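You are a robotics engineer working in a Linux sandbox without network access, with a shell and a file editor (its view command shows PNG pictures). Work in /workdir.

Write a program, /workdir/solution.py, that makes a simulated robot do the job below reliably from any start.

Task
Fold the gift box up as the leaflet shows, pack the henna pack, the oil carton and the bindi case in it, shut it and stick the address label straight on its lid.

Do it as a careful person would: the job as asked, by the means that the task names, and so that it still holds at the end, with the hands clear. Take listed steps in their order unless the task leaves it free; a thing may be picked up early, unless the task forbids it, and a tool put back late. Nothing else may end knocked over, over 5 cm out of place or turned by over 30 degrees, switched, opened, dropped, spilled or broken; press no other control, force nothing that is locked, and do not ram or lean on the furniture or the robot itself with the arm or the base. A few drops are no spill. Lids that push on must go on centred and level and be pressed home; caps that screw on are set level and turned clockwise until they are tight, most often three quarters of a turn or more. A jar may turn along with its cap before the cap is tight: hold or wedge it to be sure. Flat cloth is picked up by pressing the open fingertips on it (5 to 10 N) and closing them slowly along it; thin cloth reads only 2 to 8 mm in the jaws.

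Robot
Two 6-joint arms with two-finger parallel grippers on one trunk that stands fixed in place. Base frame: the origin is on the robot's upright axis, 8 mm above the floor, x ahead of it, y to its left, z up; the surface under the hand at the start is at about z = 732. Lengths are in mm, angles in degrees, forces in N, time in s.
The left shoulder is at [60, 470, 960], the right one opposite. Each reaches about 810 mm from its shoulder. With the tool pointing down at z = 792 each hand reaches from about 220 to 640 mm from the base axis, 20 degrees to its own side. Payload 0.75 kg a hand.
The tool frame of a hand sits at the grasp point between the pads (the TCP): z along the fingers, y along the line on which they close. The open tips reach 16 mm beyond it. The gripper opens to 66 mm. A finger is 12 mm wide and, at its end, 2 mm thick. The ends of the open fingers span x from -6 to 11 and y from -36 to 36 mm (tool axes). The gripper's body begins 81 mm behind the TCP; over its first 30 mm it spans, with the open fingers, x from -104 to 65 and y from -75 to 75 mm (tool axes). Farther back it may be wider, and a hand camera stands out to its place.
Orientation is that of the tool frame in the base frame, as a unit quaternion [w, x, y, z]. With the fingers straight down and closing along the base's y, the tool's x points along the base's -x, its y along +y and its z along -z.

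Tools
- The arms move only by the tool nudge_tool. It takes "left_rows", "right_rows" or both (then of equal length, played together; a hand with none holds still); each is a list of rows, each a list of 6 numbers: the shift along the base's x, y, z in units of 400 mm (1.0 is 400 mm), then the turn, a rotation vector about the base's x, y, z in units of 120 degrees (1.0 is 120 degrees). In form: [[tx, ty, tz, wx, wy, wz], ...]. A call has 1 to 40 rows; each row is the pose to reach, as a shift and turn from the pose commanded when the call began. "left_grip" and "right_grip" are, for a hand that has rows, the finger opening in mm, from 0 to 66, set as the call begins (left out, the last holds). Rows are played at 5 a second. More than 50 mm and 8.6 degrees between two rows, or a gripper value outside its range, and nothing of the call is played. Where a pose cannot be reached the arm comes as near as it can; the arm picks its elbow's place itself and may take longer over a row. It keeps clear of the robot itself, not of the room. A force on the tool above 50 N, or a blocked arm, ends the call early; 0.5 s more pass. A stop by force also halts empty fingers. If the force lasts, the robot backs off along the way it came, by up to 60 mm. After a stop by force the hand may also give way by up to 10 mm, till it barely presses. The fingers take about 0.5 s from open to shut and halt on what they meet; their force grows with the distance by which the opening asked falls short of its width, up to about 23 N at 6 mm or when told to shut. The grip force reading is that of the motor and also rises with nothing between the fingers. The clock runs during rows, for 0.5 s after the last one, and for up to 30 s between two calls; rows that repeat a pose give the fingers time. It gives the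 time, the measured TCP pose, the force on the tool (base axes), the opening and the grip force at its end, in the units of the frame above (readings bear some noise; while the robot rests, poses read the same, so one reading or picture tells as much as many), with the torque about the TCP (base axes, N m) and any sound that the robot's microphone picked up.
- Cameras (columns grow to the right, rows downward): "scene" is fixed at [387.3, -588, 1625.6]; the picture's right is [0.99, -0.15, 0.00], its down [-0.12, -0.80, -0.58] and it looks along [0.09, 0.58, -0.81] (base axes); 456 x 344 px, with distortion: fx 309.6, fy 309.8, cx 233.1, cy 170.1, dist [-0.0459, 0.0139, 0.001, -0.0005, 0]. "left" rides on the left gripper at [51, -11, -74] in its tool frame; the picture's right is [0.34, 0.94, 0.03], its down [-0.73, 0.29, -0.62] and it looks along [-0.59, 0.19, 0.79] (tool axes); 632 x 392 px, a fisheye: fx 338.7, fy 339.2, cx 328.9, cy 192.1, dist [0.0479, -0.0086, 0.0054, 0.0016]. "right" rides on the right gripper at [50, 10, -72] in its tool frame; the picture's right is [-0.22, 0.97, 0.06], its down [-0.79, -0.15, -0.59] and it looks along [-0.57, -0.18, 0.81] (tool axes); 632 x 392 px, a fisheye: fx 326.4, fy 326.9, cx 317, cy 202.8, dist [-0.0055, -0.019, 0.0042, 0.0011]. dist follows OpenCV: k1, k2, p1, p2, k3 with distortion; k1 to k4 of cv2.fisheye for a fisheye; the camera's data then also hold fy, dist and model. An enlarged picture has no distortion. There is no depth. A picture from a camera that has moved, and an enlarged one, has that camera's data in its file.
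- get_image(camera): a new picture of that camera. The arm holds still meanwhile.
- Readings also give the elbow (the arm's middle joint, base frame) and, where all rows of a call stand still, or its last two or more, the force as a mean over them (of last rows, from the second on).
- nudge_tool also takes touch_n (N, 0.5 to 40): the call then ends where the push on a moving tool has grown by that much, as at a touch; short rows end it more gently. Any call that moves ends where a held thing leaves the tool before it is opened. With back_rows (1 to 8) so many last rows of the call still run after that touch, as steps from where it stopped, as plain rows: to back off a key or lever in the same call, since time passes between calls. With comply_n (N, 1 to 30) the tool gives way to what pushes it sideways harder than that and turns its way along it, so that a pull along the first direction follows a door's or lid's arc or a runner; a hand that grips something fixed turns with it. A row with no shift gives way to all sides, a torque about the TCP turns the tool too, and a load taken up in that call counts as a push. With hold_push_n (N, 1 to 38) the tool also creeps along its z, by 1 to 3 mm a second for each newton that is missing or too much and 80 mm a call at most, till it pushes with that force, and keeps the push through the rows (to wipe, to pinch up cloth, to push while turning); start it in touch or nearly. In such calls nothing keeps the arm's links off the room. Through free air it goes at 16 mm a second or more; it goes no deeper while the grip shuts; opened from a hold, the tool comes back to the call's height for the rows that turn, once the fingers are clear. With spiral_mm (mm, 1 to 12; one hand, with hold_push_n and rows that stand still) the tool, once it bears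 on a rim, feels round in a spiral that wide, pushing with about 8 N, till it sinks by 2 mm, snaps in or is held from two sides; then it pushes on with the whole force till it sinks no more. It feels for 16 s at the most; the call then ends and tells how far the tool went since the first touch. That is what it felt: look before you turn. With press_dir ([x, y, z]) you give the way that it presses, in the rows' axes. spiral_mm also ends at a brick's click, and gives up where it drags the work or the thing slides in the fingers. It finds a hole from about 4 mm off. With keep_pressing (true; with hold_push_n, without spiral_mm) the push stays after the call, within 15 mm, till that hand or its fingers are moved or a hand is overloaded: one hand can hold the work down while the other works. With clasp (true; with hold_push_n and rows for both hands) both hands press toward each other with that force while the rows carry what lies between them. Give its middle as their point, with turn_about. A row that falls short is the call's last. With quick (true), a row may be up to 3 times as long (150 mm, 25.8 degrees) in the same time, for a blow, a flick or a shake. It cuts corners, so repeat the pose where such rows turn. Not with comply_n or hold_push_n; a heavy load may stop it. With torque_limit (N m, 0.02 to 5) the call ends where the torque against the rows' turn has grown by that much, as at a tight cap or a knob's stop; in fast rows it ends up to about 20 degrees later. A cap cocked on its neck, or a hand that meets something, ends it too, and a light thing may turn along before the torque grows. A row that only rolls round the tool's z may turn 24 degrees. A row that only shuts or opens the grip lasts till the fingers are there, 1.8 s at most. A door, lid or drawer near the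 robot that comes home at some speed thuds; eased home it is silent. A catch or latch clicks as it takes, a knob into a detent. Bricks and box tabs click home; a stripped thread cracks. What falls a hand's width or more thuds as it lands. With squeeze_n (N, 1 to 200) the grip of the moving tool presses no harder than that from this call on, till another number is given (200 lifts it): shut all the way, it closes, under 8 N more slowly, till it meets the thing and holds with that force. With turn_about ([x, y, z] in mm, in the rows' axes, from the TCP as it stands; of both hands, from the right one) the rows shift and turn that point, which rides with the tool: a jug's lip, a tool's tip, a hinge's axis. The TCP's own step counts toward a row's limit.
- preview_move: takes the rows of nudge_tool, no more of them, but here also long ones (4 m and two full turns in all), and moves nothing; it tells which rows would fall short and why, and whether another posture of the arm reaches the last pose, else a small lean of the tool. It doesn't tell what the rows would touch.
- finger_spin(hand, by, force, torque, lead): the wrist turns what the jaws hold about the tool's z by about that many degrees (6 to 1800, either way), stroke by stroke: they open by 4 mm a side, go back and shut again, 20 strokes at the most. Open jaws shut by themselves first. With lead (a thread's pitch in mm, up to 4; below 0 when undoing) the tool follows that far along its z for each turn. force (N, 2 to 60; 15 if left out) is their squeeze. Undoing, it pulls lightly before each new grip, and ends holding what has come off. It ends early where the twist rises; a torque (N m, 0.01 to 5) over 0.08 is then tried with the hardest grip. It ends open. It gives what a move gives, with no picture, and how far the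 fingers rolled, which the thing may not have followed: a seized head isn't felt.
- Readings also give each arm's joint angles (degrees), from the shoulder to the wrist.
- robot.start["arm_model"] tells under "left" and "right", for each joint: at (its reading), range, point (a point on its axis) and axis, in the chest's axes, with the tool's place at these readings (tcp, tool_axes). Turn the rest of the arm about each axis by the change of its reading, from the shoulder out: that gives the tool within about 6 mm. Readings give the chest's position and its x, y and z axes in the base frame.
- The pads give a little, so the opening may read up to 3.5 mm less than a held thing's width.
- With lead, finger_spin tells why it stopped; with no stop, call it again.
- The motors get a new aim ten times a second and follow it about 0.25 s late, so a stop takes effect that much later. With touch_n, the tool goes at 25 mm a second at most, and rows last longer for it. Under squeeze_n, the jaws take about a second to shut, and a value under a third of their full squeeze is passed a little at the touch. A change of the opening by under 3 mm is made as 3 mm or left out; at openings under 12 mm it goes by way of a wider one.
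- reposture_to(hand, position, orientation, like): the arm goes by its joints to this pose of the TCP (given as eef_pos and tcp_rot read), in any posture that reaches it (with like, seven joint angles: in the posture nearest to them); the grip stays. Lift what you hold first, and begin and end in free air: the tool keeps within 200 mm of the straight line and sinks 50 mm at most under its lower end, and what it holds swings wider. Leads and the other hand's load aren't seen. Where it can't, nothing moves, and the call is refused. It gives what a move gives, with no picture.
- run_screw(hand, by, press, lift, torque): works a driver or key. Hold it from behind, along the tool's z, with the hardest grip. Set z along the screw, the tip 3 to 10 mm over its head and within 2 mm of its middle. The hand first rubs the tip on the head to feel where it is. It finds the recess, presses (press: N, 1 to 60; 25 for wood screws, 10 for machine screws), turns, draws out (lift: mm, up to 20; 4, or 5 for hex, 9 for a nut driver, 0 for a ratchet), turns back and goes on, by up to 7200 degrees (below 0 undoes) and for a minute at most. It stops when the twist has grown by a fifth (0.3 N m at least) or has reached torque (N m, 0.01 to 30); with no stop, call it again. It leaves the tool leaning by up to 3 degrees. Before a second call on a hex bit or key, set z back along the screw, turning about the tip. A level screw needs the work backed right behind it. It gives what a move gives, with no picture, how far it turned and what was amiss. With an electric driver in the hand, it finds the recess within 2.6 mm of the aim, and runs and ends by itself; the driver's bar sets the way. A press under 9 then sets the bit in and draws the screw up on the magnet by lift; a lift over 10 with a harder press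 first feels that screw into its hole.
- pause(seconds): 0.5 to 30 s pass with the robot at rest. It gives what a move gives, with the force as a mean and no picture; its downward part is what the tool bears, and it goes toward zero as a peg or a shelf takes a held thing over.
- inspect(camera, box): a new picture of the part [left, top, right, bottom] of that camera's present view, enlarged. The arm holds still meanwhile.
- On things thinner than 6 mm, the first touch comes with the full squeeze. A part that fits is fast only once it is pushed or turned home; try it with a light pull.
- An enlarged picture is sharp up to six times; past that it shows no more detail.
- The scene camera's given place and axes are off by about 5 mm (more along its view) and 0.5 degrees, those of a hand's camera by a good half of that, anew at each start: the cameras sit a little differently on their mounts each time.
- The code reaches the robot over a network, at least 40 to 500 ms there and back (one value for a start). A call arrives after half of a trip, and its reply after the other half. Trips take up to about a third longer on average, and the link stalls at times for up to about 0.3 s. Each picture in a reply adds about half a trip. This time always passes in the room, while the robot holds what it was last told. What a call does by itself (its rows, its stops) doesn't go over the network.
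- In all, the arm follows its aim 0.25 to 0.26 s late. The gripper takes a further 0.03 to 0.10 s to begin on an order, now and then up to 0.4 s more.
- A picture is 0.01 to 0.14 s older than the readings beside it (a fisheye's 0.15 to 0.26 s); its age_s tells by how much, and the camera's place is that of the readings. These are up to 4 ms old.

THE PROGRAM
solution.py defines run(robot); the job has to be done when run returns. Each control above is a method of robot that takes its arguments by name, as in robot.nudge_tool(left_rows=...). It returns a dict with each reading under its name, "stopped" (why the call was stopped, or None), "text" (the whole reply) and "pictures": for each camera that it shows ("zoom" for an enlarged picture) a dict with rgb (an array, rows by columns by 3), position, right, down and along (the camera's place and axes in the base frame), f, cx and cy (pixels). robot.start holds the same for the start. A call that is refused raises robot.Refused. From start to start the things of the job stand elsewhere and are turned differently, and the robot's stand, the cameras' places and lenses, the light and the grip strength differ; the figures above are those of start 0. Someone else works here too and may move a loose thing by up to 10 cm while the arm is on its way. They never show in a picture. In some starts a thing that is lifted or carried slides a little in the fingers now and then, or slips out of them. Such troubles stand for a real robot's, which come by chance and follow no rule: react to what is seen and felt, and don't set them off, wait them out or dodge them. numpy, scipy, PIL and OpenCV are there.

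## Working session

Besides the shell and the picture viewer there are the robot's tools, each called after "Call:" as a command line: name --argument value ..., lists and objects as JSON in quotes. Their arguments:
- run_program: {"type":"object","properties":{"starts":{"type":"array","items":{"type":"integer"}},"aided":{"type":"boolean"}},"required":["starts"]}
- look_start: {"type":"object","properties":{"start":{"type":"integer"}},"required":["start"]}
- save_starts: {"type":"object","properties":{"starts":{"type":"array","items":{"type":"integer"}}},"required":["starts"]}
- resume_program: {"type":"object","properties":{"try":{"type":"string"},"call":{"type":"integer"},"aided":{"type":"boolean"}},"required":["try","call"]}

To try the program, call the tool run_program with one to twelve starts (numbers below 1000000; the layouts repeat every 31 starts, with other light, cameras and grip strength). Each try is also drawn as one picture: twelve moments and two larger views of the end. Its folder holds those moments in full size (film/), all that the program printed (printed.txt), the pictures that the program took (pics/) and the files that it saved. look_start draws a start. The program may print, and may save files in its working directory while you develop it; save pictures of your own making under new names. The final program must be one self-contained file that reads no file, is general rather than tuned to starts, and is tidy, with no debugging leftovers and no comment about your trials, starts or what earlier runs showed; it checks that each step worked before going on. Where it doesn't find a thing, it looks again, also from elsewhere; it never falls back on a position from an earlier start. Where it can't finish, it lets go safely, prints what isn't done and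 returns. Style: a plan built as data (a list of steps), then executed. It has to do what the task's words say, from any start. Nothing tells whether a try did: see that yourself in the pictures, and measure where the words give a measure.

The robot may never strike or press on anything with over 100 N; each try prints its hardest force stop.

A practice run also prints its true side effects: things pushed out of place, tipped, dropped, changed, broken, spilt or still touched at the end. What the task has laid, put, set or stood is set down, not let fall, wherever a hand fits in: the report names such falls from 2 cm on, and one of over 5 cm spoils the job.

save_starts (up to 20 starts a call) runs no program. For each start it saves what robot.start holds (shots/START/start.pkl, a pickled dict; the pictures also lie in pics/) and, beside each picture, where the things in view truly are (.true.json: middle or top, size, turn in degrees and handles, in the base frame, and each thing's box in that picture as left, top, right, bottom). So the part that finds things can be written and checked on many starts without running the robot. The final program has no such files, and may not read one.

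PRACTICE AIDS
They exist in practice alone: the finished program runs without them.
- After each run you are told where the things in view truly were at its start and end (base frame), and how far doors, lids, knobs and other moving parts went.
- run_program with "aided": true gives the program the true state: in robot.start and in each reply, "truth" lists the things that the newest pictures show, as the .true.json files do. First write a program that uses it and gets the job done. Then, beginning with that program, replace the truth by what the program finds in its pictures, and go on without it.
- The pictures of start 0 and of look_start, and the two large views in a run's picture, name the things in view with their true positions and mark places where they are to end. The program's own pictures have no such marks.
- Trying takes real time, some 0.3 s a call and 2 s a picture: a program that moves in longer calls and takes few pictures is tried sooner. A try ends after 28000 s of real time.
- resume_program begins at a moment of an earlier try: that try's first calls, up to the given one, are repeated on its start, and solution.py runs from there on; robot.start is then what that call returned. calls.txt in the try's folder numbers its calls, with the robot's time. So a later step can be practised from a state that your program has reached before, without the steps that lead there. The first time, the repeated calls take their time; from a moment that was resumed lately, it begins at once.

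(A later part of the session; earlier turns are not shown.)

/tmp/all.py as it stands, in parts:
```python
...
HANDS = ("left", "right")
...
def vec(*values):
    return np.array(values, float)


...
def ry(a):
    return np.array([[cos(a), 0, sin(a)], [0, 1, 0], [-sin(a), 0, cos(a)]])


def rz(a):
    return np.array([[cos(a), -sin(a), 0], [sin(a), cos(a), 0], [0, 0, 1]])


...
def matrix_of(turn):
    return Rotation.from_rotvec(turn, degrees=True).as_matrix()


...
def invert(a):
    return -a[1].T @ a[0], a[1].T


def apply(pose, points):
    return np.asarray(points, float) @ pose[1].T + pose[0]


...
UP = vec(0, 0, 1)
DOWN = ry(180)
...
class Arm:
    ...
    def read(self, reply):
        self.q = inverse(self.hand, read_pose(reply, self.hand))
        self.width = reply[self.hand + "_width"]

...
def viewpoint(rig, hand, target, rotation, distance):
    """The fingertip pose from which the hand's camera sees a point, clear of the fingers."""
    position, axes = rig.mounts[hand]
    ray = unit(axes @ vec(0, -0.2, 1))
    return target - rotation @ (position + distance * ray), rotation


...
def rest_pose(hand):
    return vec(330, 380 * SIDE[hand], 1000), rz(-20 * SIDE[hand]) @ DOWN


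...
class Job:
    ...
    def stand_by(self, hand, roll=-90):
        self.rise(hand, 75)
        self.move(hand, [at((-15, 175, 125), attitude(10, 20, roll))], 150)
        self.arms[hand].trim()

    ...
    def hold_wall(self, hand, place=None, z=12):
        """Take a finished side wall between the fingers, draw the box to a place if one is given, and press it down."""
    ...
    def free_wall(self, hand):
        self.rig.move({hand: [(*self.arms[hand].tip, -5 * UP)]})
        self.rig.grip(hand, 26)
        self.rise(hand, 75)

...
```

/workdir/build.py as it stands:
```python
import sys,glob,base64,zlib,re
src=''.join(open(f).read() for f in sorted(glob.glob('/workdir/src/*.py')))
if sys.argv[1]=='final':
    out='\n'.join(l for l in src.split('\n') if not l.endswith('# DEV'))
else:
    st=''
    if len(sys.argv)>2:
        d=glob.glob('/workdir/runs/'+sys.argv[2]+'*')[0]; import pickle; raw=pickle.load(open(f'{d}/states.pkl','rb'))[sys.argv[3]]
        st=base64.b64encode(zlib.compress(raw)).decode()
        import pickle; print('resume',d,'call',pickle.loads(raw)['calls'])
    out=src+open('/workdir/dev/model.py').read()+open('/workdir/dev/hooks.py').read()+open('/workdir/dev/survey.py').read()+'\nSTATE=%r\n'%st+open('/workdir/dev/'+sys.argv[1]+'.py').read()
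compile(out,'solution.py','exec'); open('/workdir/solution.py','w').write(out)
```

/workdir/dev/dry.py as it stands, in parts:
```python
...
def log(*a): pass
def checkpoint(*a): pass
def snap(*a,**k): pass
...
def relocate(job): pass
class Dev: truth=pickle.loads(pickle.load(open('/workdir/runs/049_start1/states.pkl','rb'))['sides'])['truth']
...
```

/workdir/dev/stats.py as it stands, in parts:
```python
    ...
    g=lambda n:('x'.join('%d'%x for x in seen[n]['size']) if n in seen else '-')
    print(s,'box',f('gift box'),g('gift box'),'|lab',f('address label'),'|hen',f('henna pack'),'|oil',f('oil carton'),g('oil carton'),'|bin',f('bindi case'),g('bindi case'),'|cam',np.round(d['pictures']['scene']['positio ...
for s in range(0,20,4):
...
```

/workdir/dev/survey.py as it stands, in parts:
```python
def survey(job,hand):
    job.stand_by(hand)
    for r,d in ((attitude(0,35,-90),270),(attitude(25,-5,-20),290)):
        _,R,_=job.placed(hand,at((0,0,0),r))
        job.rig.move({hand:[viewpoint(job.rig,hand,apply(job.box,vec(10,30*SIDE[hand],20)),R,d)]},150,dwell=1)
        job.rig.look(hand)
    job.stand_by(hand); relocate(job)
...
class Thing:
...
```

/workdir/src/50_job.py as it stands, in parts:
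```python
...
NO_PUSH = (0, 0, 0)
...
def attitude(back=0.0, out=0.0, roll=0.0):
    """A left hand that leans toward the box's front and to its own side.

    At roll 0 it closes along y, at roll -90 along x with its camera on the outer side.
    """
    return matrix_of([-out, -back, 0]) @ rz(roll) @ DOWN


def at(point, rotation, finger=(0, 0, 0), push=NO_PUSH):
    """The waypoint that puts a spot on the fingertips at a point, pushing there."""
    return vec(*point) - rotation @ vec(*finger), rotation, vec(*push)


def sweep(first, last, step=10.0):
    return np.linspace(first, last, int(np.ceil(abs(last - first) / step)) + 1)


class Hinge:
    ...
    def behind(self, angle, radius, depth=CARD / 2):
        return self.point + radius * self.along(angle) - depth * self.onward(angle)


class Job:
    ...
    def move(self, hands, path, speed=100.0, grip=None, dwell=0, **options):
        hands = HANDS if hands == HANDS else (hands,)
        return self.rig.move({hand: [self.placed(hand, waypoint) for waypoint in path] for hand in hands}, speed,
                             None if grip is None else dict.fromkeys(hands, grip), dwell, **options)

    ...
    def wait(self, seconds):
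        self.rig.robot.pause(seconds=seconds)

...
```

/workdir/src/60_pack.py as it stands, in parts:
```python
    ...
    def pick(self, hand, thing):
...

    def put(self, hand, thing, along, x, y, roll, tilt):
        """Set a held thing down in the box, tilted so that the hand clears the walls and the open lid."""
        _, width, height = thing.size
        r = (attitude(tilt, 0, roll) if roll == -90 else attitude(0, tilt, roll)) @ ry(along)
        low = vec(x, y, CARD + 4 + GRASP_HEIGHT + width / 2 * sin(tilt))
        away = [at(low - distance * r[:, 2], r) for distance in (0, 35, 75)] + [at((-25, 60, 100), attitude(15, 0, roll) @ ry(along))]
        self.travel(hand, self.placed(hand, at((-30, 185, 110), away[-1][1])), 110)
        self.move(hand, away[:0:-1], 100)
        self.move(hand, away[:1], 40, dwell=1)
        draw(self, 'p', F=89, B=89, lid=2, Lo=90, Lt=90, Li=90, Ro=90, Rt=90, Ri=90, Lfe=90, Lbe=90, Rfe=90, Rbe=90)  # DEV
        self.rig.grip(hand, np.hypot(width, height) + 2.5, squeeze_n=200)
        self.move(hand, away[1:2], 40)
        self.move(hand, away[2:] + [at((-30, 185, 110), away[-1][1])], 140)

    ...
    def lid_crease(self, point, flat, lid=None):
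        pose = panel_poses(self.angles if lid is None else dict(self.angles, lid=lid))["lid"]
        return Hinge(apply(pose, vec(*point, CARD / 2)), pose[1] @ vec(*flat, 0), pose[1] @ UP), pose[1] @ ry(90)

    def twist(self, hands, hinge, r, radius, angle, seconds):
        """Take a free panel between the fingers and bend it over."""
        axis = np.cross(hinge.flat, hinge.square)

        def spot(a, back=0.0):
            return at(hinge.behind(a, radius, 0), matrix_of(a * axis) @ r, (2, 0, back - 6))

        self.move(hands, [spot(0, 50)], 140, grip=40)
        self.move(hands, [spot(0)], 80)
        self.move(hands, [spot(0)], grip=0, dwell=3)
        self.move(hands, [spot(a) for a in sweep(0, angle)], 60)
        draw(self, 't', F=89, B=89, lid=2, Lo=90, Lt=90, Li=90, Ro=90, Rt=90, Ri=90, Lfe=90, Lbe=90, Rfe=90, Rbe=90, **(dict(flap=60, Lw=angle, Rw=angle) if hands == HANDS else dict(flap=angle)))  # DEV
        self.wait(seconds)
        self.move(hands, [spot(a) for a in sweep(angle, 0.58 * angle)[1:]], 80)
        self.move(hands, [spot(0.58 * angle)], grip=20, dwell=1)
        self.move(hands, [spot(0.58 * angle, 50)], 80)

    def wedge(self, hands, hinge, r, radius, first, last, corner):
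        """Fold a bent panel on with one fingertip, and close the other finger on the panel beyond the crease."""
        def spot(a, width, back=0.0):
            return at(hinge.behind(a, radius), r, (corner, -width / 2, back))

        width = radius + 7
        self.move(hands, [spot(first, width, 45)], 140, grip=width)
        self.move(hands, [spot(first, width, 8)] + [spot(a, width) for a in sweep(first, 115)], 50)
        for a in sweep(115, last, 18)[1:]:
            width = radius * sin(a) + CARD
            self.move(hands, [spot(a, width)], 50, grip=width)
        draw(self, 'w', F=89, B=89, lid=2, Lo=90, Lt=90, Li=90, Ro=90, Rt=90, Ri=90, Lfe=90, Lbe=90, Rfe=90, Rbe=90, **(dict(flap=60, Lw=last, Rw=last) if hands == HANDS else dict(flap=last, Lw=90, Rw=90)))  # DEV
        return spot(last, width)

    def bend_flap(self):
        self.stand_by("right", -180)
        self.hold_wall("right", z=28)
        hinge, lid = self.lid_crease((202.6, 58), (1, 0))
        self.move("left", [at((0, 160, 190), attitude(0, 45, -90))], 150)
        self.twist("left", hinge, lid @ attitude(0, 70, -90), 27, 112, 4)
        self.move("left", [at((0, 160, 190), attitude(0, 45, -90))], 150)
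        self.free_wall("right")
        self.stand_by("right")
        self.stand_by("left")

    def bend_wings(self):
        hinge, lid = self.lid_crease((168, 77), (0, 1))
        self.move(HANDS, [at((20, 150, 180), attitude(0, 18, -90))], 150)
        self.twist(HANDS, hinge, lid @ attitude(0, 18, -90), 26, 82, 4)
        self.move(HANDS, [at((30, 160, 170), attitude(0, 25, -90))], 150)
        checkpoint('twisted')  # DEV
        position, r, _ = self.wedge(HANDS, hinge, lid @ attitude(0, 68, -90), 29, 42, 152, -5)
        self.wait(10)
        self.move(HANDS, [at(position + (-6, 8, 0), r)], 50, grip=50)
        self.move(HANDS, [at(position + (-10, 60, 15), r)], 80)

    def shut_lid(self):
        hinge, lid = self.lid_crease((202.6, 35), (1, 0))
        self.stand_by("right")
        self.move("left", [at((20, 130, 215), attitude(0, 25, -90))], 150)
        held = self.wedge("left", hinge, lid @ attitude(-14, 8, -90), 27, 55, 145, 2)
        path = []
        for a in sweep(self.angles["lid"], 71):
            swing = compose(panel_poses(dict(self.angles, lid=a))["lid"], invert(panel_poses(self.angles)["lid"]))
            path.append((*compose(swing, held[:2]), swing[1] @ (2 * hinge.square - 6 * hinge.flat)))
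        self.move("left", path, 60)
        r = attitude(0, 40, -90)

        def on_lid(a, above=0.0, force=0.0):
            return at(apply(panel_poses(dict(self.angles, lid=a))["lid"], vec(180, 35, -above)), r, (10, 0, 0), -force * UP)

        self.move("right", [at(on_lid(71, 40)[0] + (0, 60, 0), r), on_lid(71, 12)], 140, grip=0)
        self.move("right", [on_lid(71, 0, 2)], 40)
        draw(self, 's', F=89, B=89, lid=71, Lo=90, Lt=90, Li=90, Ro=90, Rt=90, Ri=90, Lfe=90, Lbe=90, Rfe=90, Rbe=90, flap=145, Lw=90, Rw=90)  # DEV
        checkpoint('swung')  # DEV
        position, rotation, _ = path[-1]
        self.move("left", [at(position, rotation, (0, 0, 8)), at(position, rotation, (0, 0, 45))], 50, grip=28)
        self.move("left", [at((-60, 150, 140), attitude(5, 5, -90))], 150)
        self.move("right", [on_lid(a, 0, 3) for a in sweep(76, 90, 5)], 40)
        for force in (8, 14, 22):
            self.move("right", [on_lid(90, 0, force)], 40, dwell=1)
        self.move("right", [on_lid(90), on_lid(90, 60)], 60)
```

```bash
cd /workdir && sed -i 's/lid @ attitude(0, 70, -90), 27, 112/lid @ attitude(0, 70, 90), 27, 112/; s/at((0, 160, 190), attitude(0, 45, -90))/at((0, 160, 190), attitude(0, 45, 20))/; s/attitude(0, 18, -90)/attitude(0, 21, -90)/g; s/26, 82, 4/26, 80, 4/' src/60_pack.py
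cat > dev/e3.py <<'E'
def experiment(job):
    job.stand_by('left',-180); job.hold_wall('left',(vec(350,10,job.box[0][2]),rz(0))); job.free_wall('left'); job.stand_by('left'); job.stand_by('right'); relocate(job); checkpoint('placed')
    for name,x,y,roll,tilt in (('henna pack',26,0,-90,28),('bindi case',-15,37,-180,-7),('oil carton',-5,-31,-90,11)):
        t=Thing(name); job.put('left',t,job.pick('left',t),x,y,roll,tilt); log(name,Dev.truth[name])
    survey(job,'left'); checkpoint('packed'); snap('packed'); log([(n,apply(invert(job.box),Dev.truth[n]['centre']),Dev.truth[n]['yaw']) for n in ('henna pack','bindi case','oil carton')])
    job.bend_flap(); relocate(job); checkpoint('flap'); snap('flap')
    job.bend_wings(); job.stand_by('left'); job.stand_by('right'); snap('wings'); relocate(job); checkpoint('wings')
    job.shut_lid(); job.stand_by('right'); snap('shut'); relocate(job); checkpoint('shut')
E
sed -i 's/width \/ 2 \* sin(tilt))/width \/ 2 * abs(sin(tilt)))/' src/60_pack.py
DRAW=p,t,w,s python3 dev/dry.py e3 049 sides 2>&1 | grep -v '^[^;]*wide[^;]*$' | grep -v 'R card'; python3 -c "
import cv2,numpy as np
m=cv2.imread('/workdir/pics/m.png'); n=m.shape[0]//330; m=np.hstack([m[:330*4],m[330*4:330*8]]); cv2.imwrite('/workdir/pics/m.png',cv2.resize(m,None,fx=.75,fy=.75,interpolation=cv2.INTER_AREA))"
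```

```text
  _m/hold_wall L card -4 cam lid 1
  _m/put L card 1 cam flap 10
  _m/put L card 1 cam flap 2
  _m/put L card 1 cam flap 4
  _m/put L card 1 cam flap 1
  _m/twist/bend_wings L hands 7 rail/rail 16
  _m/shut_lid L plate -0 body 15
  _m/shut_lid L plate -25 rail 5
  _m/shut_lid L plate -24 rail 0
```

View /workdir/pics/m.png

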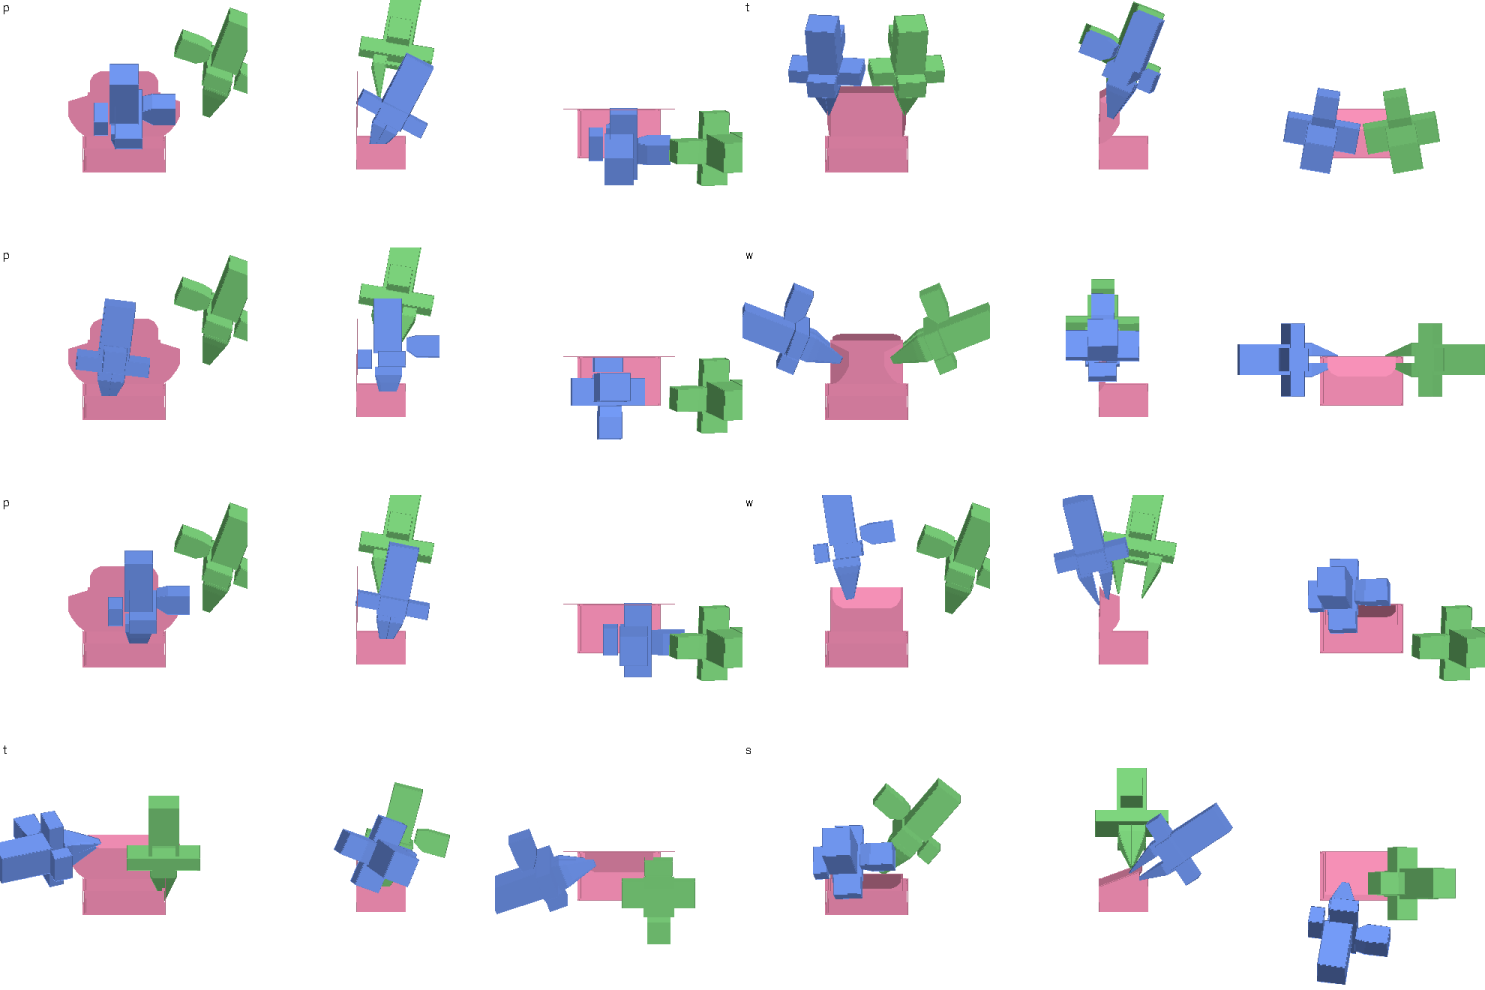

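```bash
cd /workdir && sed -i 's/vec(350,10/vec(372,10/' dev/e3.py && sed -i 's/at(position, rotation, (0, 0, 45))\]/at(position, rotation, (0, 0, 27))]/; s/attitude(-14, 8, -90)/attitude(-17, 8, -90)/' src/60_pack.py && python3 dev/dry.py e3 049 sides 2>&1 | grep -v '^[^;]*wide[^;]*$' | grep -v 'R card\|card 1'; python3 build.py e3 049 sides
```

```text
  _m/twist/bend_wings L hands 7 rail/rail 16
  _m/wedge/shut_lid L jump -32 4; joint -11 j2 4
  _m/wedge/shut_lid L joint -3 j2 0
resume /workdir/runs/049_start1 call 257
```

Call:
resume_program --try "049_start1" --call 257 --aided true

```text
start 1: the program ran to its end; ended at 886 s after 107 calls; force stops 0; side effects: bk box lid is still touched; bk box flap is still touched; picture: runs/050_start1/film.png
truly, at the start (base frame, mm): gift box middle [384.0, 35.0, 745.0], turned -93.0 degrees; henna pack middle [612.0, 349.0, 759.0], turned 135.0 degrees; gift box inside top [388.0, 34.0, 746.0], turned -93.0 degrees; oil carton middle [575.0, 295.0, 761.0], turned 101.0 degrees; bindi case middle [511.0, 272.0, 759.0], turned 57.0 degrees; address label middle [411.0, -401.0, 818.0], turned -70.0 degrees; gift box left inner wall middle [394.0, 208.0, 745.0], turned to -0.0 degrees (shut 90.0, open 0.0); gift box left wall top middle [392.0, 179.0, 745.0], turned to -0.0 degrees (shut 90.0, open 0.0); gift box left outer wall middle [390.0, 149.0, 745.0], turned to -0.0 degrees (shut 90.0, open 0.0); gift box left front ear middle [313.0, 146.0, 745.0], turned to -0.0 degrees (shut 90.0, open 0.0); gift box right front ear middle [301.0, -68.0, 745.0], turned to -0.0 degrees (shut 90.0, open 0.0); gift box left back ear middle [466.0, 137.0, 745.0], turned to 0.0 degrees (shut 90.0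, open 0.0); gift box right outer wall middle [377.0, -80.0, 745.0], turned to -0.0 degrees (shut 90.0, open 0.0); gift box right wall top middle [376.0, -110.0, 745.0], turned to -0.0 degrees (shut 90.0, open 0.0); gift box front wall middle [306.0, 39.0, 745.0], turned to 0.0 degrees (shut 90.0, open 0.0); gift box right inner wall middle [374.0, -139.0, 745.0], turned to -0.0 degrees (shut 90.0, open 0.0)
truly, at the end (base frame, mm): gift box middle [331.0, 11.0, 745.0], turned -89.0 degrees; henna pack middle [361.0, 5.0, 755.0], turned 94.0 degrees; gift box inside top [335.0, 11.0, 746.0], turned -89.0 degrees; oil carton middle [327.0, -21.0, 757.0], turned 91.0 degrees; bindi case middle [316.0, 45.0, 755.0], turned 3.0 degrees; address label middle [411.0, -401.0, 818.0], turned -70.0 degrees; gift box tuck flap middle [299.0, 11.0, 807.0], turned to 139.4 degrees (shut 90.0, open 0.0); gift box lid middle [334.0, 11.0, 812.0], turned to 71.9 degrees (shut 90.0, open 0.0); gift box front wall middle [280.0, 10.0, 771.0], turned to 89.5 degrees (shut 90.0, open 0.0); gift box left wall top middle [330.0, 96.0, 797.0], turned to 93.7 degrees (shut 90.0, open 0.0); gift box right lid wing middle [336.0, -84.0, 816.0], turned to -12.3 degrees (shut 90.0, open 0.0); gift box right wall top middle [333.0, -74.0, 797.0], turned to 94.4 degrees (shut 90.0, open 0.0); gift box left lid wing middle [333.0, 107.0, 816.0], turned to -13.1 degrees (shut 90.0, open 0.0); gift box left inner wall middle [330.0, 93.0, 771.0], turned to 85.5 degrees (shut 90.0, open 0.0); gift box left outer wall middle [330.0, 100.0, 771.0], turned to 89.5 degrees (shut 90.0, open 0.0); gift box right front ear middle [303.0, -74.0, 770.0], turned to 89.4 degrees (shut 90.0, open 0.0)
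truly, parts that move: gift box left inner wall turns from 90 (shut) to 0 (open) degrees: -0 at the start, -0 to 110.5 on the way, 85.5 at the end; gift box left wall top turns from 90 (shut) to 0 (open) degrees: -0 at the start, -0 to 98.9 on the way, 93.7 at the end; gift box left outer wall turns from 90 (shut) to 0 (open) degrees: -0 at the start, -0 to 90.4 on the way, 89.5 at the end; gift box left front ear turns from 90 (shut) to 0 (open) degrees: -0 at the start, -0 to -0 on the way, -0 at the end; gift box right front ear turns from 90 (shut) to 0 (open) degrees: -0 at the start, -0 to 89.5 on the way, 89.4 at the end; gift box left back ear turns from 90 (shut) to 0 (open) degrees: 0 at the start, 0 to 89.8 on the way, 89.4 at the end; gift box right outer wall turns from 90 (shut) to 0 (open) degrees: -0 at the start, -0 to 90 on the way, 89.5 at the end; gift box right wall top turns from 90 (shut) to 0 (open) degrees: -0 at the start, -0 to 94.4 on the way, 94.4 at the end
each")
<run_path>.Failed: a pose was out of reach

END box[331, 11, 745] y1 t0 F=90 B=91? lid=72 flap=139 Lfe=90? Lbe=89? Lo=90 Lt=94 Li=86 Lw=-13 Rfe=89 Rbe=89? Ro=90? Rt=94 Ri=87? Rw=-12
```

```bash
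cd /workdir && ./L 050 140 200 | grep -v '|  $'
```

```text
runs/050_start1
11:16
#258 L [-15 175 125] e[-0.4 0.7 -1.9] F[-3 2 0] w30 | box[378,-39,745] y-1 t0 F=89 B=89 lid=2 Lfe=90 Lbe=89 Lo=90 Lt=86 Li=93 Lw=-1 Rfe=89 Rbe=89 Ro=90 Rt=93 Ri=86 Rw=-10 
#261 L [-3 85 12] e[-1.7 -0 -0.7] F[-1 2 3] w8 | box[379,-40,745] y0 Lbe=90 Li=94 
#262 L [-3 85 12] e[-1.2 0.4 -0.6] F[4 -6 -3] w8 | box[373,9,745] 
#263 L [-3 85 8] e[-0.5 0.3 3.2] F[-0 1 26] w8 | box[374,9,745] 
#264 L [-3 85 11] e[0 0.2 0.1] F[-2 1 -2] w8 | box[375,9,745] y1 
#265 L [-3 85 11] e[-1 -0.3 -0.1] F[0 -1 -2] w26 | box[375,10,745] Lbe=89 
  relocate [374.67   9.67 744.69] 0.4
== checkpoint placed call 269 t 649 cpu 0 box[375, 10, 745] y1 t0 F=89? B=89? lid=2? Lfe=90? Lbe=89 Lo=90 Lt=86 Li=94 Lw=-1 Rfe=89? Rbe=89 Ro=90 Rt=93 Ri=86 Rw=-10
henna pack {'name': 'henna pack', 'centre': [397.0, 2.0, 755.0], 'size': [125.0, 30.0, 17.0], 'yaw': 92.0, 'tilt': 0, 'foot_top_z': [746.0, 763.0]}
bindi case {'name': 'bindi case', 'centre': [357.0, 44.0, 763.0], 'size': [53.0, 43.0, 17.0], 'yaw': 0.0, 'tilt': 21, 'foot_top_z': [746.0, 781.0]}
#300 L [-5 -31 14] e[0.7 -0.3 1 ] F[1 -2 -0] w32 | box[371,10,744] F=88 lid=-1 
#301 L [-12 -31 48] e[0.1 0.5 -1.1] F[5 -9 -2] w33 | box[371,10,745] F=89 lid=1 
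oil carton {'name': 'oil carton', 'centre': [365.0, -23.0, 757.0], 'size': [66.0, 22.0, 21.0], 'yaw': 91.0, 'tilt': 0, 'foot_top_z': [746.0, 767.0]}
  relocate [371.     9.67 744.69] 0.7
== checkpoint packed call 308 t 750 cpu 1 box[371, 10, 745] y1 t0 F=89? B=89? lid=1? Lfe=90? Lbe=89 Lo=90 Lt=86 Li=94 Lw=-1 Rfe=89? Rbe=89 Ro=90 Rt=93 Ri=86 Rw=-10
  snap 1 packed box[371, 10, 745] y1 t0 F=89? B=89? lid=1? Lfe=90? Lbe=89 Lo=90 Lt=86 Li=94 Lw=-1 Rfe=89 Rbe=89? Ro=90 Rt=93 Ri=86 Rw=-10
[('henna pack', array([28.92, -7.02, 10.31]), 93.0), ('bindi case', array([-15.57,  34.53,  18.31]), 0.0), ('oil carton', array([ -6.4 , -32.59,  12.31]), 91.0)]
#313 R [-3 -85 28] e[-0.5 0.4 0.6] F[-1 -2 4] w8 | box[371,9,745] Rfe=90 Rbe=90 Ri=88 
#318 L [52 53 176] e[-0.6 -0.7 -1.5] F[-3 3 2] w2 | lid=2 flap=-1 Ri=87 
#319 L [31 53 144] e[-0.8 -1.1 4.3] F[-4 5 6] w2 | lid=5 flap=108 
#321 L [31 53 162] e[-0.6 -0.6 0.7] F[-1 -1 1] w2 | lid=4 flap=61 Rt=94 
#323 L [16 100 169] e[0.2 -0.7 0.9] F[3 -2 -2] w20 | B=90 
#326 R [-3 -85 28] e[-1 -0.5 -0.5] F[1 0 -2] w26 | Rfe=89 Rbe=89 Rt=92 
  relocate [371.     8.67 744.69] 0.7
== checkpoint flap call 330 t 809 cpu 1 box[371, 9, 745] y1 t0 F=89? B=90? lid=4? flap=61? Lfe=90? Lbe=89 Lo=90 Lt=86 Li=94 Lw=-1 Rfe=89 Rbe=89? Ro=90 Rt=92 Ri=87 Rw=-10
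  snap 2 flap box[371, 9, 745] y1 t0 F=89? B=90? lid=4? flap=61? Lfe=90? Lbe=89 Lo=90 Lt=86 Li=94 Lw=-1 Rfe=89 Rbe=89? Ro=90 Rt=92 Ri=87 Rw=-10
#335 L [48 99 113] e[-0.1 0.4 -0.2] F[-2 6 2] w2 R [48 -99 113] e[1.8 0.5 1.9] F[-2 -3 1] w2 | box[370,8,745] 
#336 L [27 81 112] e[25.1 14 5.6] F[-2 28 -1] w13 R [27 -81 112] e[29.4 -17.7 6.9] F[-2 -28 -1] w12 | box[372,4,754] y2 t8 lid=-1 flap=62 Lw=49 Rw=52 
#338 L [33 92 112] e[4.5 2.7 2.5] F[2 -1 -2] w3 R [33 -92 112] e[7.6 -5.1 4.4] F[1 -0 0] w3 | box[364,5,746] t1 lid=-7 Lw=45 Rw=47 
#339 L [33 92 112] e[3 3.8 1.9] F[2 -1 -1] w20 R [33 -92 112] e[3.4 -1.5 4.4] F[2 2 -2] w20 | box[365,5,745] y3 t0 Lw=36 Rw=37 
#340 L [17 105 158] e[1 0.1 0.4] F[4 -4 -1] w20 R [17 -105 158] e[0.2 -0.2 1.1] F[4 3 -0] w20 | y2 
== checkpoint twisted call 341 t 833 cpu 1 box[365, 5, 745] y2 t0 F=89? B=90? flap=62 Lfe=90? Lbe=89 Lo=90 Lt=86 Li=94? Lw=36 Rfe=89? Rbe=89 Ro=90 Rt=92 Ri=87 Rw=37
#343 L [40 68 113] e[6.6 8.9 -3.7] F[-4 9 2] w36 R [40 -68 113] e[7.8 -10.3 -4 ] F[-5 -9 3] w36 | box[348,6,745] y1 lid=3 
#344 L [38 62 112] e[2.9 3.3 -1.5] F[-3 4 2] w26 R [38 -62 112] e[4.3 -4.5 -2.3] F[-4 -4 2] w26 | box[344,7,745] lid=5 Li=93 
#345 L [39 58 113] e[2.4 1.4 -0.7] F[-3 4 2] w22 R [39 -58 113] e[3.4 -2.9 -0.3] F[-4 -3 2] w22 | box[342,8,745] y2 lid=4 
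#346 L [42 54 113] e[1.1 1 -1.2] F[-2 4 2] w17 R [42 -54 113] e[1.8 -1.3 -0.5] F[-4 -3 2] w17 | B=91 lid=2 
#348 L [36 62 113] e[0.7 -0.3 0.5] F[4 -2 -3] w50 R [36 -62 113] e[0.7 0.1 0.4] F[4 3 -4] w50 | box[330,7,747] y1 t3 lid=5 
#349 L [32 114 128] e[0.2 -0.7 0.7] F[3 -3 -4] w50 R [32 -114 128] e[0.9 0.2 0.5] F[4 2 -4] w50 | box[329,7,745] t0 lid=2 
  snap 3 wings box[329, 7, 745] y1 t0 F=89? B=91? lid=2? flap=62? Lfe=90? Lbe=89 Lo=90 Lt=86 Li=93 Lw=36 Rfe=89? Rbe=89 Ro=90 Rt=92 Ri=87 Rw=37
  relocate [329.     7.33 744.69] 0.7
== checkpoint wings call 352 t 861 cpu 2 box[329, 7, 745] y1 t0 F=89? B=91? lid=2? flap=62? Lfe=90? Lbe=89 Lo=90 Lt=86 Li=93 Lw=36 Rfe=89? Rbe=89 Ro=90 Rt=92 Ri=87 Rw=37
#356 L [37 33 137] e[-0.8 0.4 4.8] F[-1 -0 7] w34 | lid=4 flap=109 
#357 L [36 33 132] e[1 0.2 4.2] F[1 -0 8] w24 | flap=128 
#358 L [39 33 128] e[3.6 -0 7.9] F[-3 1 1] w17 | lid=1 flap=140 ['stopped in row 1 (left hand): the held thing left the tool; the comman']
#359 L [39 33 128] e[2.8 0.2 6.6] F[1 -0 9] w17 R [-15 -175 125] e[-0.4 -0.1 -1.7] F[-3 -3 0] w50 | lid=2 flap=143 
#360 L [-23 33 69] e[22.3 2.1 26.3] F[0 4 22] w20 | box[330,10,745] y3 F=90 B=92 lid=46 flap=159 Lo=89 Lt=92 Li=88 Lw=16 Rw=17 
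#361 R [-17 -27 97] e[4.6 -121.5 25.8] F[1 1 1] w0 | box[329,10,745] B=91 lid=68 flap=155 Lo=90 Lt=94 Li=86 Lw=-10 Rw=-9 ['stopped in row 2 (left hand): the held thing left the tool; the comman']
#362 L [-23 33 69] e[8 3.1 1 ] F[2 -3 6] w17 R [-17 -27 97] e[-1.6 -1.5 -1.6] F[-3 -4 2] w0 | box[330,11,745] y2 lid=70 flap=154 Lw=-11 Rt=94 Rw=-10 
#363 R [-21 -27 85] e[1.3 -0.9 -0.7] F[2 1 4] w0 | lid=72 flap=155 Lw=-13 Rw=-12 
== checkpoint swung call 363 t 884 cpu 2 box[330, 11, 745] y2 t0 F=90 B=91? lid=72 flap=155 Lfe=90? Lbe=89? Lo=90 Lt=94 Li=86 Lw=-13 Rfe=89 Rbe=89? Ro=90? Rt=94 Ri=87? Rw=-12
#364 L [-45 37 85] e[29.7 2.8 -19 ] F[2 -4 -1] w28 | box[331,11,745] y1 flap=139 ['left hand out of reach, approached as far as the arm can: row 1 (row 1']
Traceback (most recent call last):
<run_path>.Failed: a pose was out of reach
```

```bash
cd /workdir && python3 - <<'E'
s=open('src/60_pack.py').read()
a=s.index("    def twist"); b=s.index("    def wedge")
s=s[:a]+'''    def twist(self, hands, hinge, r, radius, angle, push=NO_PUSH):
        """Take free panels between the fingers and bend them over, one hand after the other."""
        axis, rest = np.cross(hinge.flat, hinge.square), 0.56 * angle

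        def spot(a, back=0.0, push=NO_PUSH):
            return at(hinge.behind(a, radius, 0), matrix_of(a * axis) @ r, (2, 0, back - 6), push)

        self.move(hands, [spot(0, 50)], 140, grip=40)
        self.move(hands, [spot(0)], 80)
        self.move(hands, [spot(0)], grip=0, dwell=3)
        for hand in each(hands):
            self.move(hand, [spot(a, push=push) for a in sweep(0, angle)], 60)
            self.wait(5)
            self.move(hand, [spot(a, push=push) for a in sweep(angle, rest)[1:]] + [spot(rest)], 80)
        self.move(hands, [spot(rest)], grip=20, dwell=1)
        self.move(hands, [spot(rest, 50)], 80)

'''+s[b:]
a=s.index("    def bend_flap"); b=s.index("    def shut_lid")
s=s[:a]+'''    def bend_wings(self):
        hinge, lid = self.lid_crease((174, 77), (0, 1))
        self.move(HANDS, [at((20, 150, 180), attitude(0, 21, -90))], 150)
        self.twist(HANDS, hinge, lid @ attitude(0, 21, -90), 28, 110)
        self.move(HANDS, [at((30, 160, 170), attitude(0, 25, -90))], 150)
        checkpoint('twisted')  # DEV
        hinge, lid = self.lid_crease((168, 77), (0, 1))
        position, r, _ = self.wedge(HANDS, hinge, lid @ attitude(0, 68, -90), 29, 56, 152, -5)
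        self.wait(10)
        self.move(HANDS, [at(position + (-6, 8, 0), r)], 50, grip=50)
        self.move(HANDS, [at(position + (-10, 60, 15), r)], 80)

    def bend_flap(self):
        hinge, lid = self.lid_crease((202.6, 63), (1, 0))
        self.move("left", [at((0, 160, 190), attitude(0, 45, 20))], 150)
        self.twist("left", hinge, lid @ attitude(0, 66, 90), 27, 98, -7 * UP)
        self.move("left", [at((0, 160, 190), attitude(0, 45, 20))], 150)

'''+s[b:]
s=s.replace("def put(self, hand, thing, along, x, y, roll, tilt):","def put(self, hand, thing, along, x, y, roll, tilt, slide):")
s=s.replace("self.move(hand, away[:1], 40, dwell=1)","self.move(hand, [away[0], at(low + (slide, 0, 0), r)], 40, dwell=1)")
s=s.replace("attitude(-17, 8, -90)","attitude(-15, 14, -90)").replace("self.move(hands, [spot(first, width, 45)]","self.move(hands, [spot(first, width, 32)]")
open('src/60_pack.py','w').write(s)
s=open('src/50_job.py').read()
s=s.replace("        hands = HANDS if hands == HANDS else (hands,)\n","        hands = each(hands)\n")
s=s.replace("def sweep(","def each(hands):\n    return HANDS if hands == HANDS else (hands,)\n\n\ndef sweep(")
open('src/50_job.py','w').write(s)
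E
cat > dev/e3.py <<'E'
def experiment(job):
    for name,x,y,roll,tilt,slide in (('henna pack',29,0,-90,28,0),('bindi case',-19,37,-180,-7,6),('oil carton',-2,-31,-90,11,0)):
        t=Thing(name); job.put('left',t,job.pick('left',t),x,y,roll,tilt,slide)
    survey(job,'left'); checkpoint('packed'); snap('packed'); log([(n,apply(invert(job.box),Dev.truth[n]['centre']),Dev.truth[n]['yaw']) for n in ('henna pack','bindi case','oil carton')])
    job.bend_wings(); job.stand_by('left'); job.stand_by('right'); survey(job,'left'); checkpoint('wings')
    job.bend_flap(); snap('flap'); relocate(job); checkpoint('flap')
    job.shut_lid(); job.stand_by('right'); snap('shut'); relocate(job); checkpoint('shut')
E
python3 dev/dry.py e3 050 placed 2>&1 | grep -v '^[^;]*wide[^;]*$' | grep -v 'R card\|card 1'; python3 build.py e3 050 placed
```

```text
  _m/put L card 0 rail flap 13; hands 7 mount/mount 11
  _m/put L card 0 rail lid 3
  _m/put L card 0 rail flap 4
  _m/put L hands 7 mount/mount 1
  _m/twist/bend_wings R hands -0 rail/rail 21
  _m/twist/bend_wings R hands -1 rail/rail 0
resume /workdir/runs/050_start1 call 269
```

```bash
cd /workdir && sed -i 's/0.56 \* angle/0.47 * angle/; s/28, 110)/28, 106)/' src/60_pack.py && sed -i "s/^    for name,x,y/    job.rig.move({'right':[rest_pose('right')]},160)\n    for name,x,y/" dev/e3.py && python3 dev/dry.py e3 050 placed 2>&1 | grep -v '^[^;]*wide[^;]*$' | grep -v 'R card\|card [01]'; python3 build.py e3 050 placed
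```

```text
resume /workdir/runs/050_start1 call 269
```

Call:
resume_program --try "050_start1" --call 269 --aided true

```text
start 1: the program ran to its end; ended at 910 s after 101 calls; force stops 0; side effects: none; picture: runs/051_start1/film.png
truly, at the start (base frame, mm): gift box middle [384.0, 35.0, 745.0], turned -93.0 degrees; henna pack middle [612.0, 349.0, 759.0], turned 135.0 degrees; gift box inside top [388.0, 34.0, 746.0], turned -93.0 degrees; oil carton middle [575.0, 295.0, 761.0], turned 101.0 degrees; bindi case middle [511.0, 272.0, 759.0], turned 57.0 degrees; address label middle [411.0, -401.0, 818.0], turned -70.0 degrees; gift box left inner wall middle [394.0, 208.0, 745.0], turned to -0.0 degrees (shut 90.0, open 0.0); gift box left wall top middle [392.0, 179.0, 745.0], turned to -0.0 degrees (shut 90.0, open 0.0); gift box left outer wall middle [390.0, 149.0, 745.0], turned to -0.0 degrees (shut 90.0, open 0.0); gift box left front ear middle [313.0, 146.0, 745.0], turned to -0.0 degrees (shut 90.0, open 0.0); gift box right front ear middle [301.0, -68.0, 745.0], turned to -0.0 degrees (shut 90.0, open 0.0); gift box left back ear middle [466.0, 137.0, 745.0], turned to 0.0 degrees (shut 90.0, open 0.0); gift box right outer wall middle [377.0, -80.0, 745.0], turned to -0.0 degrees (shut 90.0, open 0.0); gift box right wall top middle [376.0, -110.0, 745.0], turned to -0.0 degrees (shut 90.0, open 0.0); gift box front wall middle [306.0, 39.0, 745.0], turned to 0.0 degrees (shut 90.0, open 0.0); gift box right inner wall middle [374.0, -139.0, 745.0], turned to -0.0 degrees (shut 90.0, open 0.0)
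truly, at the end (base frame, mm): gift box middle [381.0, 16.0, 745.0], turned -92.0 degrees; henna pack middle [410.0, 10.0, 755.0], turned 89.0 degrees; gift box inside top [385.0, 16.0, 746.0], turned -92.0 degrees; oil carton middle [374.0, -15.0, 757.0], turned 87.0 degrees; bindi case middle [367.0, 53.0, 755.0], turned -2.0 degrees; address label middle [411.0, -401.0, 818.0], turned -70.0 degrees; gift box right wall top middle [377.0, -69.0, 797.0], turned to 92.8 degrees (shut 90.0, open 0.0); gift box left wall top middle [384.0, 101.0, 798.0], turned to 85.7 degrees (shut 90.0, open 0.0); gift box right outer wall middle [377.0, -72.0, 771.0], turned to 89.5 degrees (shut 90.0, open 0.0); gift box right lid wing middle [378.0, -61.0, 776.0], turned to 88.8 degrees (shut 90.0, open 0.0); gift box right inner wall middle [377.0, -65.0, 772.0], turned to 86.4 degrees (shut 90.0, open 0.0); gift box left outer wall middle [384.0, 105.0, 771.0], turned to 89.5 degrees (shut 90.0, open 0.0); gift box left lid wing middle [384.0, 94.0, 776.0], turned to 88.8 degrees (shut 90.0, open 0.0); gift box left inner wall middle [384.0, 98.0, 772.0], turned to 93.5 degrees (shut 90.0, open 0.0); gift box lid middle [381.0, 16.0, 795.0], turned to 91.2 degrees (shut 90.0, open 0.0); gift box front wall middle [329.0, 18.0, 771.0], turned to 89.1 degrees (shut 90.0, open 0.0)
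truly, parts that move: gift box left inner wall turns from 90 (shut) to 0 (open) degrees: -0 at the start, -0 to 93.5 on the way, 93.5 at the end; gift box left wall top turns from 90 (shut) to 0 (open) degrees: -0 at the start, -0 to 86.4 on the way, 85.7 at the end; gift box left outer wall turns from 90 (shut) to 0 (open) degrees: -0 at the start, -0 to 89.9 on the way, 89.5 at the end; gift box left front ear turns from 90 (shut) to 0 (open) degrees: -0 at the start, -0 to -0 on the way, -0 at the end; gift box right front ear turns from 90 (shut) to 0 (open) degrees: -0 at the start, -0 to 89.4 on the way, 89.4 at the end; gift box left back ear turns from 90 (shut) to 0 (open) degrees: 0 at the start, 0 to 0 on the way, 0 at the end; gift box right outer wall turns from 90 (shut) to 0 (open) degrees: -0 at the start, -0 to 89.5 on the way, 89.5 at the end; gift box right wall top turns from 90 (shut) to 0 (open) degrees: -0 at the start, -0 to 93 on the way, 92.8 at the end
END box[381, 16, 745] y-2 t0 F=89 B=91? lid=91 flap=90? Lfe=90? Lbe=89? Lo=90 Lt=86 Li=94 Lw=89 Rfe=89? Rbe=89? Ro=90 Rt=93 Ri=86 Rw=89
```

```bash
cd /workdir && ./L 051 140 200 | grep -v '|  $\|snap\|relocate'
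```

```text
runs/051_start1
11:23
#270 R [-48 -389 255] e[0.2 0.1 1.3] F[0 -1 -2] w36 | box[375,10,745] y1 t0 F=89 B=89 lid=2 Lfe=90 Lbe=89 Lo=90 Lt=86 Li=94 Lw=-1 Rfe=89 Rbe=89 Ro=90 Rt=93 Ri=86 Rw=-10 
#279 L [29 0 19] e[-2.2 0.6 -0.7] F[-0 1 0] w37 | lid=1 
#301 L [-2 -31 14] e[0.2 0.9 1 ] F[1 -1 1] w33 | box[373,10,745] lid=-1 
#302 L [-9 -31 48] e[0.1 0.9 -0.9] F[5 -9 -2] w33 | lid=1 
== checkpoint packed call 309 t 753 cpu 1 box[373, 10, 745] y1 t0 F=89 B=89 lid=1 Lfe=90? Lbe=89? Lo=90 Lt=86 Li=94 Lw=-1 Rfe=89? Rbe=89? Ro=90? Rt=93? Ri=86? Rw=-10?
[('henna pack', array([29.8 , -4.59, 10.31]), 92.0), ('bindi case', array([-14.56,  36.11,  10.31]), 1.0), ('oil carton', array([ -5.62, -31.04,  12.31]), 91.0)]
#314 L [52 101 119] e[-0.7 0.1 -1.1] F[0 1 3] w2 R [52 -101 119] e[-0.5 -1.1 -1.5] F[-0 -1 3] w2 | box[372,10,745] 
#315 L [29 70 119] e[1.4 2.3 -1.1] F[-3 7 0] w2 | box[371,11,745] y0 Lw=107 Rw=-1 
#317 L [34 92 119] e[0.4 1.7 -0.7] F[2 -5 -1] w2 | box[371,12,745] Lw=51 
#318 R [29 -70 119] e[-3 3 -0.5] F[-4 -5 -0] w2 GAP 8 rail/rail | Lw=50 Rw=104 
#320 R [34 -92 119] e[-2.2 1.2 -1 ] F[5 6 -2] w2 | Rw=48 
#321 L [34 92 119] e[1 2.3 -0.6] F[-0 -0 0] w20 R [34 -92 119] e[-1.3 0.8 -1 ] F[1 1 -0] w20 | y1 lid=1 Rw=49 
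== checkpoint twisted call 323 t 798 cpu 1 box[371, 12, 745] y1 t0 F=89? B=89? lid=1 Lfe=90? Lbe=89? Lo=90 Lt=86 Li=94 Lw=50 Rfe=89? Rbe=89? Ro=90 Rt=93 Ri=86 Rw=49
#325 L [43 68 113] e[1 2.2 -1.1] F[-4 4 2] w36 R [43 -68 113] e[2.3 -2.4 -0.8] F[-4 -4 2] w36 | box[372,12,749] t4 lid=2 Lw=110 Rw=100 
#326 L [41 62 113] e[4.3 4.1 -1.4] F[-4 4 2] w26 R [41 -62 113] e[3.3 -3.5 -1.4] F[-4 -5 2] w26 | box[373,13,746] y0 t2 lid=1 Lw=124 Rw=112 
#327 L [43 58 113] e[3.1 2.8 -2.2] F[-2 3 1] w23 R [43 -58 113] e[4.3 -4.6 -2.2] F[-3 -5 1] w22 | box[374,12,745] y1 t1 Lw=137 Rw=125 
#328 L [46 54 113] e[3.2 2.8 -1.4] F[-4 4 1] w17 R [46 -54 113] e[5.1 -5.7 -1.9] F[-4 -5 1] w17 | Lw=151 Rw=138 
#330 L [40 62 113] e[-1 -0.3 0.2] F[5 -2 -3] w50 R [40 -62 113] e[0.5 -0.8 -0.5] F[5 2 -3] w50 | box[375,13,745] t0 lid=2 Lw=116 Rw=107 
#331 L [36 114 128] e[1.1 -0.5 1.3] F[4 -2 -3] w50 R [36 -114 128] e[0.7 0.6 0.3] F[4 3 -3] w50 | y0 lid=1 Lw=88 Rw=82 
== checkpoint wings call 339 t 838 cpu 1 box[375, 13, 745] y0 t0 F=89? B=89? lid=1 Lfe=90? Lbe=89? Lo=90 Lt=86 Li=94 Lw=88 Rfe=89 Rbe=89? Ro=90 Rt=93 Ri=86 Rw=82
#343 L [52 58 175] e[-1.5 -0.4 -1.7] F[-4 2 2] w2 | lid=2 
#344 L [29 58 149] e[-0.7 -0.6 3 ] F[-4 5 14] w2 | box[376,14,745] y-1 t1 B=90 lid=7 flap=93 
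#346 L [35 58 168] e[-0.3 0.2 -0.4] F[-1 -0 -4] w2 | t0 lid=4 flap=42 
#347 L [35 58 168] e[0 0.4 1.1] F[0 -0 -3] w20 | flap=43 
== checkpoint flap call 350 t 870 cpu 1 box[376, 14, 745] y-1 t0 F=89? B=90? lid=4? flap=43 Lfe=90? Lbe=89? Lo=90 Lt=86 Li=94 Lw=88 Rfe=89? Rbe=89 Ro=90 Rt=93 Ri=86 Rw=82
#354 L [38 33 138] e[0.9 1.2 4.4] F[-4 5 5] w34 | lid=5 flap=112 
#355 L [37 33 133] e[1.8 1.3 4.6] F[-4 3 2] w24 | flap=129 ['stopped in row 1 (left hand): the held thing left the tool; the comman']
#356 L [37 33 133] e[2.4 1.2 3.9] F[6 -3 6] w24 R [-15 -175 125] e[0.3 -0.5 -1 ] F[-1 -2 0] w50 | flap=131 
#357 L [39 33 129] e[3.6 0.8 6.5] F[-3 2 1] w17 | lid=3 flap=144 ['stopped in row 1 (left hand): the held thing left the tool; the comman']
#358 L [39 33 129] e[3.2 0.8 5.7] F[0 3 6] w17 R [-15 -175 125] e[0.3 -0.5 0.9] F[2 1 -2] w50 | lid=4 flap=146 
#359 L [-21 33 72] e[4.2 2.7 -0.5] F[-2 -2 5] w18 | box[377,17,745] y1 F=90 B=91 lid=70 flap=152 Rw=88 
#361 R [-19 -27 87] e[0.7 -1.6 -2.2] F[0 -0 4] w0 | lid=71 
== checkpoint swung call 361 t 895 cpu 1 box[377, 17, 745] y1 t0 F=90 B=91? lid=71 flap=152 Lfe=90? Lbe=89? Lo=90 Lt=86 Li=94 Lw=88 Rfe=89? Rbe=89? Ro=90? Rt=93 Ri=86 Rw=88
#362 L [-43 39 87] e[1.5 -0.1 0.8] F[2 -4 -4] w28 | box[381,17,745] y-2 flap=102 
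#364 R [-24 -27 63] e[2.3 -1.3 0.4] F[1 -0 7] w0 | F=89 lid=88 flap=92 Lw=89 Rw=89 
#365 R [-24 -27 63] e[0.9 -3 -4.8] F[1 2 6] w0 | box[381,16,745] B=92 lid=91 flap=90 
#368 R [-23 -27 123] e[0.4 0 0.8] F[0 -0 -4] w0 | B=91 
== checkpoint shut call 370 t 910 cpu 2 box[381, 16, 745] y-2 t0 F=89 B=91? lid=91 flap=90? Lfe=90? Lbe=89? Lo=90 Lt=86 Li=94 Lw=89 Rfe=89? Rbe=89? Ro=90 Rt=93 Ri=86 Rw=89
```

```bash
cd /workdir && ./L 051 140 200 | grep '#36[3-9]'; ls runs/051_start1/film; python3 -c "
import cv2
m=cv2.imread('runs/051_start1/film.png'); cv2.imwrite('pics/m.png',m[600:])"
```

```text
#363 L [-60 150 140] e[1.1 0 1.8] F[-0 -0 -3] w28 |  
#364 R [-24 -27 63] e[2.3 -1.3 0.4] F[1 -0 7] w0 | F=89 lid=88 flap=92 Lw=89 Rw=89 
#365 R [-24 -27 63] e[0.9 -3 -4.8] F[1 2 6] w0 | box[381,16,745] B=92 lid=91 flap=90 
#366 R [-24 -27 63] e[1 -3 -5] F[2 1 14] w0 |  
#367 R [-24 -27 63] e[1.1 -3.1 -5.1] F[1 2 20] w0 |  
#368 R [-23 -27 123] e[0.4 0 0.8] F[0 -0 -4] w0 | B=91 
#369 R [-15 -175 125] e[0.7 1.2 2.1] F[2 2 -1] w0 |  
00_620s.png
01_657s.png
02_657s.png
03_694s.png
04_732s.png
05_732s.png
06_773s.png
07_773s.png
08_819s.png
09_865s.png
10_865s.png
11_910s.png
```

View /workdir/pics/m.png

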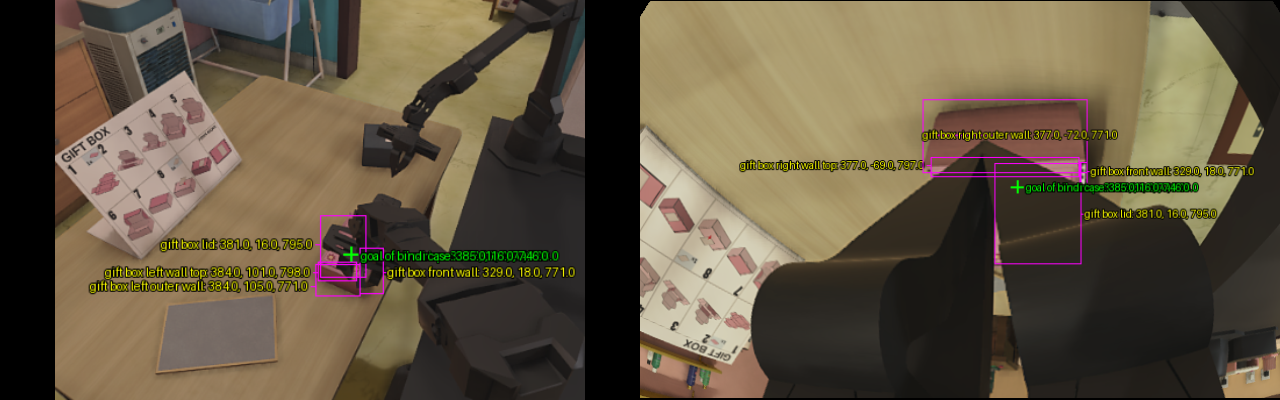

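```bash
cd /workdir && cat > dev/e3.py <<'E'
def experiment(job):
    rig=job.rig; rig.move({'left':[rest_pose('left')]},160)
    t=Thing('address label'); log(Dev.truth['address label'])
    R=rz(20)@ry(-15)@DOWN
    rig.move({'right':[viewpoint(rig,'right',apply(job.box,vec(0,0,50)),R,230)]},150,dwell=1); snap('lid',cams=('right',))
    for R,d in ((rz(20)@ry(10)@DOWN,200),(rz(20)@ry(-15)@DOWN,160),(rz(100)@ry(-25)@DOWN,170)):
        rig.move({'right':[viewpoint(rig,'right',t.centre,R,d)]},150,dwell=1); snap('label',cams=('right',))
    rig.move({'right':[rest_pose('right')]},160); checkpoint('seen')
E
python3 dev/dry.py e3 051 shut; python3 build.py e3 051 shut
```

```text
resume /workdir/runs/051_start1 call 370
```

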